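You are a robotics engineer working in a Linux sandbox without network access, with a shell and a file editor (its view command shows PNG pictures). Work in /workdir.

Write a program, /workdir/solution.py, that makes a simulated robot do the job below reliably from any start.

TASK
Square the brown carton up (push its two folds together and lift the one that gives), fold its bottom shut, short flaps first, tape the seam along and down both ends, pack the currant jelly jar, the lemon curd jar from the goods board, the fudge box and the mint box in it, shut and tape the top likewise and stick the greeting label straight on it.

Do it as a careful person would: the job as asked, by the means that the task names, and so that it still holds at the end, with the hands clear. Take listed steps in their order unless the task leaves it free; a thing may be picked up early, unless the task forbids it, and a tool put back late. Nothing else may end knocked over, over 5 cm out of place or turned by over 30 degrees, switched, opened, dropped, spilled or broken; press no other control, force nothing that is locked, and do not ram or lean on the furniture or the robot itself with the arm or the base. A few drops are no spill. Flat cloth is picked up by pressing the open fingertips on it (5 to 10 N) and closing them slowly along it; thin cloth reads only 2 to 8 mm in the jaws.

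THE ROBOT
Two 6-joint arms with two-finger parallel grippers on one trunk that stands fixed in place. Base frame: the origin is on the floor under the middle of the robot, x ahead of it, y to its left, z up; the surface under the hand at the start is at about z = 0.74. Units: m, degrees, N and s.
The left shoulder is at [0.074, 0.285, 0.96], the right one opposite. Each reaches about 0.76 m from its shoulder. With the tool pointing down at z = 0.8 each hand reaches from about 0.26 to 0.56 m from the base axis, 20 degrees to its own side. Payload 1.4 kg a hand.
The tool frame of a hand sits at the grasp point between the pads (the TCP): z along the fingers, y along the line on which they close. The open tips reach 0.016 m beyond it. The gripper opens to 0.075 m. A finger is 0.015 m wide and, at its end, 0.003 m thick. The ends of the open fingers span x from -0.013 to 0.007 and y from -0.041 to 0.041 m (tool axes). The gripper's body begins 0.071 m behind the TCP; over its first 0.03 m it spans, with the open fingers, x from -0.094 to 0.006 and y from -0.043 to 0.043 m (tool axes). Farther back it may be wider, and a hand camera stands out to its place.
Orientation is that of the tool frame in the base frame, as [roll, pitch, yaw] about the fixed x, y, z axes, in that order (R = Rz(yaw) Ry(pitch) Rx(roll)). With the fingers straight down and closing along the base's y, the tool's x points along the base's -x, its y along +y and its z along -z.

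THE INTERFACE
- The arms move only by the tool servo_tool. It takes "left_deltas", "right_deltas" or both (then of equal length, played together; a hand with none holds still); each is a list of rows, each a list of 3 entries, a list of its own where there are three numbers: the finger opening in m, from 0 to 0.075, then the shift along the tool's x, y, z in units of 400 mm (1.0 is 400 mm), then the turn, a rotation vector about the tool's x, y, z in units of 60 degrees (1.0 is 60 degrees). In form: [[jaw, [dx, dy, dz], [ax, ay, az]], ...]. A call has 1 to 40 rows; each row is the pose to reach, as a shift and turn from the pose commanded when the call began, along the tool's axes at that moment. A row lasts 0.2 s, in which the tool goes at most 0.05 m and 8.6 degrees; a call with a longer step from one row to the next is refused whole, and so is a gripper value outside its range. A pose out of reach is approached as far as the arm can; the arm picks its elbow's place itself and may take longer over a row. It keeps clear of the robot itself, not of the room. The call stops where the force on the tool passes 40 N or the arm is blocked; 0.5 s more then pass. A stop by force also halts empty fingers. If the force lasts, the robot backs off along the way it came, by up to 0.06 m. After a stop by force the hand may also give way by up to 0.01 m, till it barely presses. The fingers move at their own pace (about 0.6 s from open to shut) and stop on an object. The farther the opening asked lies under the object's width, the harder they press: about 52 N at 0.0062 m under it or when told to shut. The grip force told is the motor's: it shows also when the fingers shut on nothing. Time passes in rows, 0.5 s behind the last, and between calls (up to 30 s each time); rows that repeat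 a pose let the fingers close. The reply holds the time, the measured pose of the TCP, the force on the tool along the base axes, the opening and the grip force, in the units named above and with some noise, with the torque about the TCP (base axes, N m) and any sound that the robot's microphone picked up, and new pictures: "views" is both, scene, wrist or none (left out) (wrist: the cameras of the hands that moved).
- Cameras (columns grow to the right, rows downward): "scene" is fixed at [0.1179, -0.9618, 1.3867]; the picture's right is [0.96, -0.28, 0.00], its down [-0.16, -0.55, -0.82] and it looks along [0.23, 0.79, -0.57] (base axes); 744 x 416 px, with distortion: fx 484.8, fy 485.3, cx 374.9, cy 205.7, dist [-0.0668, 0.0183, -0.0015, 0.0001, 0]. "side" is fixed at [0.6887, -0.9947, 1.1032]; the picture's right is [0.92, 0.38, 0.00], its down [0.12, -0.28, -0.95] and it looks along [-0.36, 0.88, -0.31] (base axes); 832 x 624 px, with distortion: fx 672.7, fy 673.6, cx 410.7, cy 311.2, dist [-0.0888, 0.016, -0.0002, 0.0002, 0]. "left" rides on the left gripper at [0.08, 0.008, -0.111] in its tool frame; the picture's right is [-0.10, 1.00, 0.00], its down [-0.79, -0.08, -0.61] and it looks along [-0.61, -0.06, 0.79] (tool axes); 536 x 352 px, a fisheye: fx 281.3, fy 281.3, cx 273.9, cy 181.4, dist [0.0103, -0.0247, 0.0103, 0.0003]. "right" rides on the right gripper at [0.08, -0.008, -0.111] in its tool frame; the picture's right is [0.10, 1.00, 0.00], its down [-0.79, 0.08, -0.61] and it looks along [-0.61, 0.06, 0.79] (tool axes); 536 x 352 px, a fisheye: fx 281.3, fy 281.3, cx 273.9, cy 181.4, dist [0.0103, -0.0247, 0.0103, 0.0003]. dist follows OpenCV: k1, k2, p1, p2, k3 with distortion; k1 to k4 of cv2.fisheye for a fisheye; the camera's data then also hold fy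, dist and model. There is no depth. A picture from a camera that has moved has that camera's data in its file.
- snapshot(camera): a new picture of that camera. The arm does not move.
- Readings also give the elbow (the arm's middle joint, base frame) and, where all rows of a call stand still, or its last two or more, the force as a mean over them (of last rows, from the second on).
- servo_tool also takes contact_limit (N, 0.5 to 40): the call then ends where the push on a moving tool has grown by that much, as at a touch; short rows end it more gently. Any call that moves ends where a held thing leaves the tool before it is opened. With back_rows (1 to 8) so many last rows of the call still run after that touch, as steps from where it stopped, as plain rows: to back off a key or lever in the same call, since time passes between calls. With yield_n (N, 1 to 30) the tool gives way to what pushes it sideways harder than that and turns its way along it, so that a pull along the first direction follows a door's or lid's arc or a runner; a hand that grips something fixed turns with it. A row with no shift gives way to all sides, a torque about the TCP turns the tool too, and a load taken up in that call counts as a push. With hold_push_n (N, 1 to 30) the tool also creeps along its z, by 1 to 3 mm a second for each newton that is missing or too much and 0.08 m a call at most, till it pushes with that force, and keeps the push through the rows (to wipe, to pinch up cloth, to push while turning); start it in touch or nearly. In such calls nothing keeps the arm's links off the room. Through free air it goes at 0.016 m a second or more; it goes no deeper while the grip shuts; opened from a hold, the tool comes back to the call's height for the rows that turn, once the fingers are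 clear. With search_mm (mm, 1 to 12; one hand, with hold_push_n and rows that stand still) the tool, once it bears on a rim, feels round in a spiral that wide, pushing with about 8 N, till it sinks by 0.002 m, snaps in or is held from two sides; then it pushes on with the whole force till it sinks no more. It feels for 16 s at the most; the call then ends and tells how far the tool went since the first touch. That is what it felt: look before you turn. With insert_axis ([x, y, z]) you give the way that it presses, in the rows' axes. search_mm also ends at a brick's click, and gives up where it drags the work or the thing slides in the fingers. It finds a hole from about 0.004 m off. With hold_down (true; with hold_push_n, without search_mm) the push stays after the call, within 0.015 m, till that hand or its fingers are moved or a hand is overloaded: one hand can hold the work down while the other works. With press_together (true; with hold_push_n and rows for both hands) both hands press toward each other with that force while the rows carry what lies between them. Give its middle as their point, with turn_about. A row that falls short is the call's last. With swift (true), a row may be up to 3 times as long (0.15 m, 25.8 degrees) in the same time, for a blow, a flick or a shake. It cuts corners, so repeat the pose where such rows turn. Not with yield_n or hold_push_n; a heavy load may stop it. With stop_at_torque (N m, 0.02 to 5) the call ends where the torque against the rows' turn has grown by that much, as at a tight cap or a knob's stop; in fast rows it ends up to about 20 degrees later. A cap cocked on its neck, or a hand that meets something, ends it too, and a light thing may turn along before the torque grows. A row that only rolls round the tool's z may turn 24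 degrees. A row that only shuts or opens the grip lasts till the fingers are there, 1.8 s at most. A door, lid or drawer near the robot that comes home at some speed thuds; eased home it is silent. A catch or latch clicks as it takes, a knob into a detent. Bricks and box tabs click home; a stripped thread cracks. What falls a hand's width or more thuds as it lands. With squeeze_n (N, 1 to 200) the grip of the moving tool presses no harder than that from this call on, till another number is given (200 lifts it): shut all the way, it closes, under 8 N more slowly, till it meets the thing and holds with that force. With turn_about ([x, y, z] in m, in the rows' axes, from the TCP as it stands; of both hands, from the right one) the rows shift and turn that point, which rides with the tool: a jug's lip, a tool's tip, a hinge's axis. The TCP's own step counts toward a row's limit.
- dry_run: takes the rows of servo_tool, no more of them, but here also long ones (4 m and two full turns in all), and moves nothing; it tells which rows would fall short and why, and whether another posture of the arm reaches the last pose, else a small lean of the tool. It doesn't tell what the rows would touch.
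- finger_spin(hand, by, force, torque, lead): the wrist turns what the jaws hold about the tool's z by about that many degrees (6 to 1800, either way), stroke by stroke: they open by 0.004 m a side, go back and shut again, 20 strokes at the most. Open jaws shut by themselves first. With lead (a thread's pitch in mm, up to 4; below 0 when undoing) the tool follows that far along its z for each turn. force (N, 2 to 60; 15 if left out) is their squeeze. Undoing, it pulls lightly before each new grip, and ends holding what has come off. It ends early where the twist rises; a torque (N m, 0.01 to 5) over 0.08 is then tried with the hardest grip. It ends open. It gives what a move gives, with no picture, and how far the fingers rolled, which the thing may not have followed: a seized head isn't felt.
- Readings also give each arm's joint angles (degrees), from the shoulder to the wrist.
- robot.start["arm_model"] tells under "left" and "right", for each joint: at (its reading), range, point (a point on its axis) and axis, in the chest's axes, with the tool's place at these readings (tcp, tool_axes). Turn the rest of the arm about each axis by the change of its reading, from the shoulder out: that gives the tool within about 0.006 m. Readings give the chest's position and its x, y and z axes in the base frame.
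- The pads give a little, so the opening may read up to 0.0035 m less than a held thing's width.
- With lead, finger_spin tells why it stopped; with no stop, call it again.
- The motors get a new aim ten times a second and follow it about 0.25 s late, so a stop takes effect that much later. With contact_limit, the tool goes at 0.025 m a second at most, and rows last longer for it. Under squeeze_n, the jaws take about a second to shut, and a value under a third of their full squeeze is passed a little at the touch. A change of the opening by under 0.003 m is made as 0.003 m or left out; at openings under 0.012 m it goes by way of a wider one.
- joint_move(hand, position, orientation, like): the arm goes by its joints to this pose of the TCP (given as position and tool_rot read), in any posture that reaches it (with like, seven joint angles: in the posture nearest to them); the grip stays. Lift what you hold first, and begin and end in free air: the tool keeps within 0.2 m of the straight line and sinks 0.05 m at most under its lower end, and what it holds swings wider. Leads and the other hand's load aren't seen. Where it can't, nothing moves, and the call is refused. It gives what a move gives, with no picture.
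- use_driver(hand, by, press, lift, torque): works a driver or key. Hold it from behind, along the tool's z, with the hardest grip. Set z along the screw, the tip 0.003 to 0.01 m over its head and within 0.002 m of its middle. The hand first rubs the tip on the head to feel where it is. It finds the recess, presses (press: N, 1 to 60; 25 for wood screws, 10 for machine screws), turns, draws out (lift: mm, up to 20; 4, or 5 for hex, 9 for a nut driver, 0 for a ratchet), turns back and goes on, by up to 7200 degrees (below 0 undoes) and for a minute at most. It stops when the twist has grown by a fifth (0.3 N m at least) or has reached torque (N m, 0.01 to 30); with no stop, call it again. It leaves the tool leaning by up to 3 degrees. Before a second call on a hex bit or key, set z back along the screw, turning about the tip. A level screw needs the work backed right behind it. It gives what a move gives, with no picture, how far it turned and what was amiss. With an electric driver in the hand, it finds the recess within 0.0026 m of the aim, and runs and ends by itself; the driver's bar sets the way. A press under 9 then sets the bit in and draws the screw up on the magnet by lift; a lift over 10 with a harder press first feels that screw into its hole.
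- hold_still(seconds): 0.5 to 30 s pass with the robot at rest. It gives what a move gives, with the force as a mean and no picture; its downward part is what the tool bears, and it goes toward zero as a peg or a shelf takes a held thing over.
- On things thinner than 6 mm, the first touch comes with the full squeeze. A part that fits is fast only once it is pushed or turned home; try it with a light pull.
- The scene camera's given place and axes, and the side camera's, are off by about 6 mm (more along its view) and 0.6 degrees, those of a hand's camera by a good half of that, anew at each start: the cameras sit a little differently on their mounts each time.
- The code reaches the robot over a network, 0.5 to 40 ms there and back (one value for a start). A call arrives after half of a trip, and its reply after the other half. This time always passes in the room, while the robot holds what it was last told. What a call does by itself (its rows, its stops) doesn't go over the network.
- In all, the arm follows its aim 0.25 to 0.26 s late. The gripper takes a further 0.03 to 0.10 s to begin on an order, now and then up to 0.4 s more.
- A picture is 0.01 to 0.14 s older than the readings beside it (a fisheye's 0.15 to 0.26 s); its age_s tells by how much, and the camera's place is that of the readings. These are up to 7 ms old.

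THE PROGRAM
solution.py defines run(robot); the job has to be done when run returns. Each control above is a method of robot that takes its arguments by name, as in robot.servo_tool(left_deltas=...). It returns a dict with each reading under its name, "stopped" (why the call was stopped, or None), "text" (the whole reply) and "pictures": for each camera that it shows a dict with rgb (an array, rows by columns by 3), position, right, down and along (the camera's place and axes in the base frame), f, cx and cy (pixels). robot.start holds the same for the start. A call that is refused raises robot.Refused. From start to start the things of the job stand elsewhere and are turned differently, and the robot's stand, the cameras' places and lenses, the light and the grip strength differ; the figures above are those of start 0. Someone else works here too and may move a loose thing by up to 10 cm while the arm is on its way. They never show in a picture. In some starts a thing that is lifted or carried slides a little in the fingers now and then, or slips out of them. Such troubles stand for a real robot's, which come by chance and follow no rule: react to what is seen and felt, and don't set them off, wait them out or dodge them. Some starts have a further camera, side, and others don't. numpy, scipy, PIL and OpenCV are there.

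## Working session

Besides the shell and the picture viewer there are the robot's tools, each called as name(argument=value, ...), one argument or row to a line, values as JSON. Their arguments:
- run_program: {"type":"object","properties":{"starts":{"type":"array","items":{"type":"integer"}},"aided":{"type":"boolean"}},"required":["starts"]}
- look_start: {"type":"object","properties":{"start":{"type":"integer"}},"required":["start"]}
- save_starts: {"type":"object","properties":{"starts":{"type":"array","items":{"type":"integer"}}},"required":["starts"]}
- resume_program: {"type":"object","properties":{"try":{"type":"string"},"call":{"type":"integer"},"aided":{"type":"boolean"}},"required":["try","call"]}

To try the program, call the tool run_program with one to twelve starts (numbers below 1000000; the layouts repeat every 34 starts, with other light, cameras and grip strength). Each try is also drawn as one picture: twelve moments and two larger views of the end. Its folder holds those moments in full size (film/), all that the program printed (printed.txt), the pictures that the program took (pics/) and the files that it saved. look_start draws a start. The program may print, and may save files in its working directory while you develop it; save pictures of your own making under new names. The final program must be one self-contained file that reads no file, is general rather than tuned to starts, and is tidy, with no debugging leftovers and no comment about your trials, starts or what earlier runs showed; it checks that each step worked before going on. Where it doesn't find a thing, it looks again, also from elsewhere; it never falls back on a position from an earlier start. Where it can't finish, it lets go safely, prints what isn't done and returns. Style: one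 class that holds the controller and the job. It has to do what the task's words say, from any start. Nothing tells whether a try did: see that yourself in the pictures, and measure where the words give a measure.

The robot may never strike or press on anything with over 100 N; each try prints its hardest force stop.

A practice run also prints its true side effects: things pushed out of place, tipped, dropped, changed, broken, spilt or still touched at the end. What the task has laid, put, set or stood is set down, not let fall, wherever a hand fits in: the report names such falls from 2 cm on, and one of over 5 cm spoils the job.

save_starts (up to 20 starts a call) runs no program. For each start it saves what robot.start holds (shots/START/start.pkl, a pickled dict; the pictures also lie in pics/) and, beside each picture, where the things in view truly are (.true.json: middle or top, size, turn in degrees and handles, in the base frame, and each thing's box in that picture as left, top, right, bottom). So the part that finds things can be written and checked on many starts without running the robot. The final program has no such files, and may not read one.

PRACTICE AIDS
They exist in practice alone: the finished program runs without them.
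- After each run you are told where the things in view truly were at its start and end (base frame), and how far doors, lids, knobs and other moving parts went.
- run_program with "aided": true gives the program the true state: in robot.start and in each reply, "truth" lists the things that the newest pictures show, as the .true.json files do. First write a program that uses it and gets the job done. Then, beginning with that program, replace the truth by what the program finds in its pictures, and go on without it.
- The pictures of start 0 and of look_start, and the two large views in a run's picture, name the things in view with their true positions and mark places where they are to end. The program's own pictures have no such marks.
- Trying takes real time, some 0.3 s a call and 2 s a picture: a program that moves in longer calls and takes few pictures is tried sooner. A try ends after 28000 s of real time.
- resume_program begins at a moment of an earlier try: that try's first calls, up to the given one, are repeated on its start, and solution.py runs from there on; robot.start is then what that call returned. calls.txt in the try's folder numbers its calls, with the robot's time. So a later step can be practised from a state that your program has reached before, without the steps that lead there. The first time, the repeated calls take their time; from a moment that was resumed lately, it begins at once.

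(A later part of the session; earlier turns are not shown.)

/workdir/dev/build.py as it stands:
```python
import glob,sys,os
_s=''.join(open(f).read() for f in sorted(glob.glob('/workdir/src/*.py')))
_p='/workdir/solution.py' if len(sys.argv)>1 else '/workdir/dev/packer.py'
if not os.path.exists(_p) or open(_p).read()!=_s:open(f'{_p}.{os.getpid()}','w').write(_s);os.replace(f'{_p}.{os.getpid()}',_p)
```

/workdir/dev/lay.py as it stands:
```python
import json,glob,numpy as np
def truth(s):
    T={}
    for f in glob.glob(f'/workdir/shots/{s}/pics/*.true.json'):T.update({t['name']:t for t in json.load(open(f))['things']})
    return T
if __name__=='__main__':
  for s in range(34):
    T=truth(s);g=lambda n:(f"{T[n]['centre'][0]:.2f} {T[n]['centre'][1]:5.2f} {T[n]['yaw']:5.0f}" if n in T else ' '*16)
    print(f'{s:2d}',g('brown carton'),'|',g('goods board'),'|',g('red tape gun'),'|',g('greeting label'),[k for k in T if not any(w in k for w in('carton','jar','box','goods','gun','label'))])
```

```bash
cd /workdir; cat dev/exp.py
```

```text
"development harness: logs calls, checkpoints state, prints truth"
import os,sys,pickle,subprocess
exec(open('/workdir/dev/build.py').read().replace('len(sys.argv)>1','False'))
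from packer import *
np.set_printoptions(precision=4,suppress=True,linewidth=170)
HZ=dict(front=.051,back=.051,left=.047,right=.047)
CACHE={}
class Proxy:
    def __init__(s,robot,n=0): s.r=robot;s.start=robot.start;s.Refused=getattr(robot,'Refused',Exception);s.n=n;s.truth={}
    def __getattr__(s,k):
        if k.startswith('__'):raise AttributeError(k)
        def f(**kw):
            r=getattr(s.r,k)(**kw);s.n+=1
            if r.get('truth'):s.truth={t['name']:t for t in r['truth']}
            ex=[l for l in r['text'].split('\n') if l and not l.startswith(('time','left_','right_','chest','left joints allow','right joints allow','truth','taken','stops so far','stopped in'))]
            if ex or r['stopped']:print(f'   [{s.n}]',r['stopped'],ex,file=open('log.txt','a'))
            return r
        return f
class Fake:
    def __init__(s,n): s.start=pickle.load(open(f'/workdir/shots/{n}/start.pkl','rb'))
class X(CartonPacker):
    def __init__(s,robot,ck=None):
        super().__init__(Proxy(robot))
        if ck:
            d=pickle.load(open('/workdir/runs/'+ck+'.pkl','rb'));s.robot.n=d.pop('n');s.robot.truth=d.pop('truth',{});s.__dict__.update(d)
            for o in s.obstacles.values():o.__dict__.setdefault('seamless',())
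        else:
            s.robot.truth={t['name']:t for t in robot.start.get('truth',[])}
    def ck(s,name):
        d={k:v for k,v in s.__dict__.items() if k not in('robot','box')};d['n']=s.robot.n;d['truth']=s.robot.truth
        pickle.dump(d,open(name+'.pkl','wb'));print('CK',name,'call',s.robot.n,'t',s.reply['time'])
    def rep(s,tag='',hs=HANDS):
        o=f"[{s.robot.n}] {s.reply['time']:.0f}s {tag}"
        for h in hs:
            T=s.tool(h);A=s.aimed(h);t=place(T,[0,0,TIP])
            o+=f" |{h[0]} tip{t.round(3)} e{((t-place(A,[0,0,TIP]))*1000).round(0)} r{np.degrees(rotvec(T[:3,:3]@A[:3,:3].T)).round(0)} F{np.round(s.reply[h+'_ft_force'])} w{s.width(h)*1000:.1f}"
        print(o.replace('. ',' ').replace('.]',']').replace('  ',' ').replace('  ',' '))
    def state(s,c='scene'):
        v=s.snap(c);o=''
        for n,t in sorted(s.robot.truth.items()):
            if n=='brown carton':o=f"C{t['centre']} yaw{t['yaw']} tilt{t['tilt']} "+o
            elif 'now' in t:o+=' '+''.join(w[0] if w!='back' else 'K' for w in n.split()[2:])+f"={t['now']:.0f}"
            elif 'gun' in n:o+=f" gun{t['centre']} {t['yaw']} {t['tilt']}"
        print('     ',o);return v
```

```bash
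cd /workdir; cat dev/onpaper.py dev/paper.py; ls tmp/room* | tr '\n' ' '; cat dev/sub.py
```

```text
import sys;sys.path.insert(0,'/workdir/dev')
from paper import *
import traceback
class Paper(X):
    def __getattribute__(s,k):
        v=object.__getattribute__(s,k)
        if k.startswith('plan_') :
            def f(*a,**kw):
                p=v(*a,**kw)
                if sys._getframe(1).f_code.co_name not in('squaring_place','plan_packing','<listcomp>') and not s.quiet:s.out.append(f"{k[5:9]}{getattr(p,'hand',' ')[0].strip().upper()}{p.worth*1e3:.0f}")
                return p
            return f
        return v
    quiet=False
    def look_around(s):pass
    def inspect(s,expected,*a,**k):s.note('carton',expected);s.rest(*HANDS);return expected
    def size_up(s,views,frame,*a,**k):return frame,1
    def locate(s,name,hand):return s.at[name]
    def snap(s,n):return None
    def lookout(s,*a,**k):return None
    def route(s,*a,**k):
        t=time.process_time()
        try:return super().route(*a,**k)
        finally:
            t=time.process_time()-t;f=sys._getframe(2)
            if t>3:s.out.append(f'(route {t:.0f}s {f.f_code.co_name}:{f.f_lineno})');pickle.dump(({x:y for x,y in s.__dict__.items() if x!='robot'},a,k),open(f'/workdir/tmp/route{f.f_lineno}.pkl','wb'))
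    def confirm(s,views,name,frame,*a):return frame
    def grip(s,hand,jaw,*a,**k):
        super().grip(hand,jaw,*a,**k);f=sys._getframe(1).f_code.co_name;return sys._getframe(1).f_locals['width'] if f=='grasp' else .003
    def roll(s,*a,**k):super().roll(*a,**k);return 3
    def line(s,left=None,right=None,**k):
        for h,p in zip(HANDS,(left,right)):
            if p is not None:
                m=s.solve(h,np.reshape(p,(-1,4,4)))[1].min()
                if m<1.5:f=sys._getframe(1);f=f.f_back if f.f_code.co_name in('roll','leave') and f.f_back.f_code.co_name!='roll' else f.f_back.f_back if f.f_code.co_name=='roll' else f;s.out.append(f'<{h[0]}{m:.0f}@{f.f_lineno}>')
        return super().line(left,right,**k)
    def stamp(s,*a):super().stamp(*a);return True
    def miss(s,h):return 0*UP
    fake=.003
    def drag(s,t):s.out.append('drag');super().drag(t)
def go(n):
    b=Paper(Dry(n));layout(b,n);b.out=[];t=time.time()
    try:
        for name,step in b.steps():step();b.out.append('|')
    except Exception as e:b.out.append(f"FAILED {e!r} {[f'{f.name}:{f.lineno}' for f in traceback.extract_tb(e.__traceback__)[1:]]}")
    print(n,*b.out,f"{b.reply['time']:.0f}s/{time.time()-t:.0f}s",flush=True)
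import faulthandler
for n in map(int,sys.argv[1:]):faulthandler.dump_traceback_later(240,exit=True);go(n)
"the job on paper: truth instead of pictures, an ideal robot without contacts"
import sys;sys.path.insert(0,'/workdir/dev')
from exp import *
from lay import truth
import time
TN={'tape gun':'red tape gun','label':'greeting label','carton':'brown carton'}
def true_frame(T,name):
    t=T[TN.get(name,name)];F=pose(t['centre'],spin(2,t['yaw']))
    F=F@{'tape gun':pose([.0333,.007,0]),'label':pose(matrix=spin(2,90)),'carton':pose([.075,0,0],spin(0,-90))}.get(name,np.eye(4))
    F[2,3]=.748 if name in GOODS else .7461 if name=='carton' else .74;return F
class Dry(Fake):
    class Refused(Exception):pass
    def __init__(s,n):
        super().__init__(n);s.r=dict(s.start);s.r['stopped']=None;s.r['text']=''
    def servo_tool(s,**k):
        s.r=dict(s.r)
        for h in HANDS:
            rows=k.get(h+'_deltas')
            if not rows:continue
            T=pose(s.r[h+'_position'],Rotation.from_euler('xyz',s.r[h+'_tool_rot'],degrees=True).as_matrix())@pose(np.array(rows[-1][1])*.4,rotation(np.radians(rows[-1][2])*60))
            s.r[h+'_position']=T[:3,3];s.r[h+'_tool_rot']=Rotation.from_matrix(T[:3,:3]).as_euler('xyz',degrees=True);s.r[h+'_width']=rows[-1][0];n=len(rows)
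        s.r['time']+=n*.2+.5;return s.r
    def snapshot(s,camera):return s.r
    def hold_still(s,seconds):s.r['time']+=seconds;return s.r
def layout(b,n):
    T={}
    for k in(n,n+34):
        if os.path.exists(f'/workdir/shots/{k}'):T.update(truth(k))
    import glob
    for f in glob.glob('/workdir/runs/06[78]_start*/survey.pkl'):
        if int(f.split('start')[1].split('/')[0])%34==n:
            c=f'/workdir/tmp/T{n}.pkl'
            if not os.path.exists(c):pickle.dump(pickle.load(open(f,'rb'))['T'],open(c,'wb'))
            T.update(pickle.load(open(c,'rb')))
    if 'brown carton' not in T:
        t=T['brown carton inside'];T['brown carton']=dict(centre=np.array(t['top'])+.045*spin(2,t['yaw'])[:,1],yaw=t['yaw'])
    C=true_frame(T,'carton');co=place(C,np.c_[options([-.18,.18],[0],[-.128,.128]).T])
    if 'red tape gun' not in T:T['red tape gun']=dict(centre=[T['brown carton']['centre'][0]+.05,co[:,1].min()-.14,.77],yaw=0)
    if 'goods board' not in T:T['goods board']=dict(centre=np.mean([T[k]['centre'] for k in GOODS if k in T],0),yaw=T['mint box']['yaw'])
    for name in(*SHAPES,'carton'):b.note(name,true_frame(T,name))
    f=f'/workdir/tmp/room{n}.pkl'
    if os.path.exists(f):r=pickle.load(open(f,'rb'));b.edge,b.obstacles['leaflet']=r['edge'],r['leaflet']
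    else:
        b.edge=max(.17,min(co[:,0].min()-.02,b.at['goods board'][0,3]-.13));foot=max(co[:,0].max()+.04,b.at['label'][0,3]+.05)
        b.obstacles['leaflet']=block(pose([foot,b.at['label'][1,3]-.32,.74],spin(1,30))@pose([.05,0,.14]),[.1,.47,.38])
    b.obstacles['table']=brick([b.edge+.5,0,.64],[1,2,.2]);b.right_end=min(b.at['tape gun'][1,3]-.1,-.6)

def draw(b,S=420,extra=()):
    "top view"
    im=np.full((int(.85*S),int(1.25*S),3),255,np.uint8);px=lambda p:np.int32(np.c_[(.45-p[:,1])*S,(.9-p[:,0])*S])
    for k,o in sorted(b.obstacles.items(),key=lambda kv:kv[0]!='table'):
        c=place(o.frame,options([-1,1],[-1,1],[-1,1]).T*o.half)
        if k=='leaflet':
            c=place(o.frame,options(np.linspace(-1,1,30),np.linspace(-1,1,30),np.linspace(-1,1,30)).T*o.half);c=c[(c[:,2]>.74)&(c[:,2]<.76)]
        if o.rounding:cv2.circle(im,tuple(px(o.frame[None,:3,3])[0].tolist()),int(o.rounding*S),(0,0,200),1)
        else:cv2.polylines(im,[cv2.convexHull(px(c))],True,(0,100,180) if 'carton' in k else (0,0,0),1)
    for p,col in extra:
        for u in px(np.reshape(p,(-1,3))):cv2.circle(im,tuple(u.tolist()),2,col,-1)
    return im
tmp/room0.pkl tmp/room1.pkl tmp/room10.pkl tmp/room18.pkl tmp/room2.pkl tmp/room23.pkl tmp/room27.pkl tmp/room3.pkl tmp/room32.pkl tmp/room6.pkl def sub(p,*pairs):
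    p=p if '/' in p else __import__('glob').glob(f'/workdir/src/{p}*')[0];s=open(p).read()
    for a,b in zip(pairs[::2],pairs[1::2]):
        assert s.count(a)==1,(p,s.count(a),a);s=s.replace(a,b)
    open(p,'w').write(s)
```

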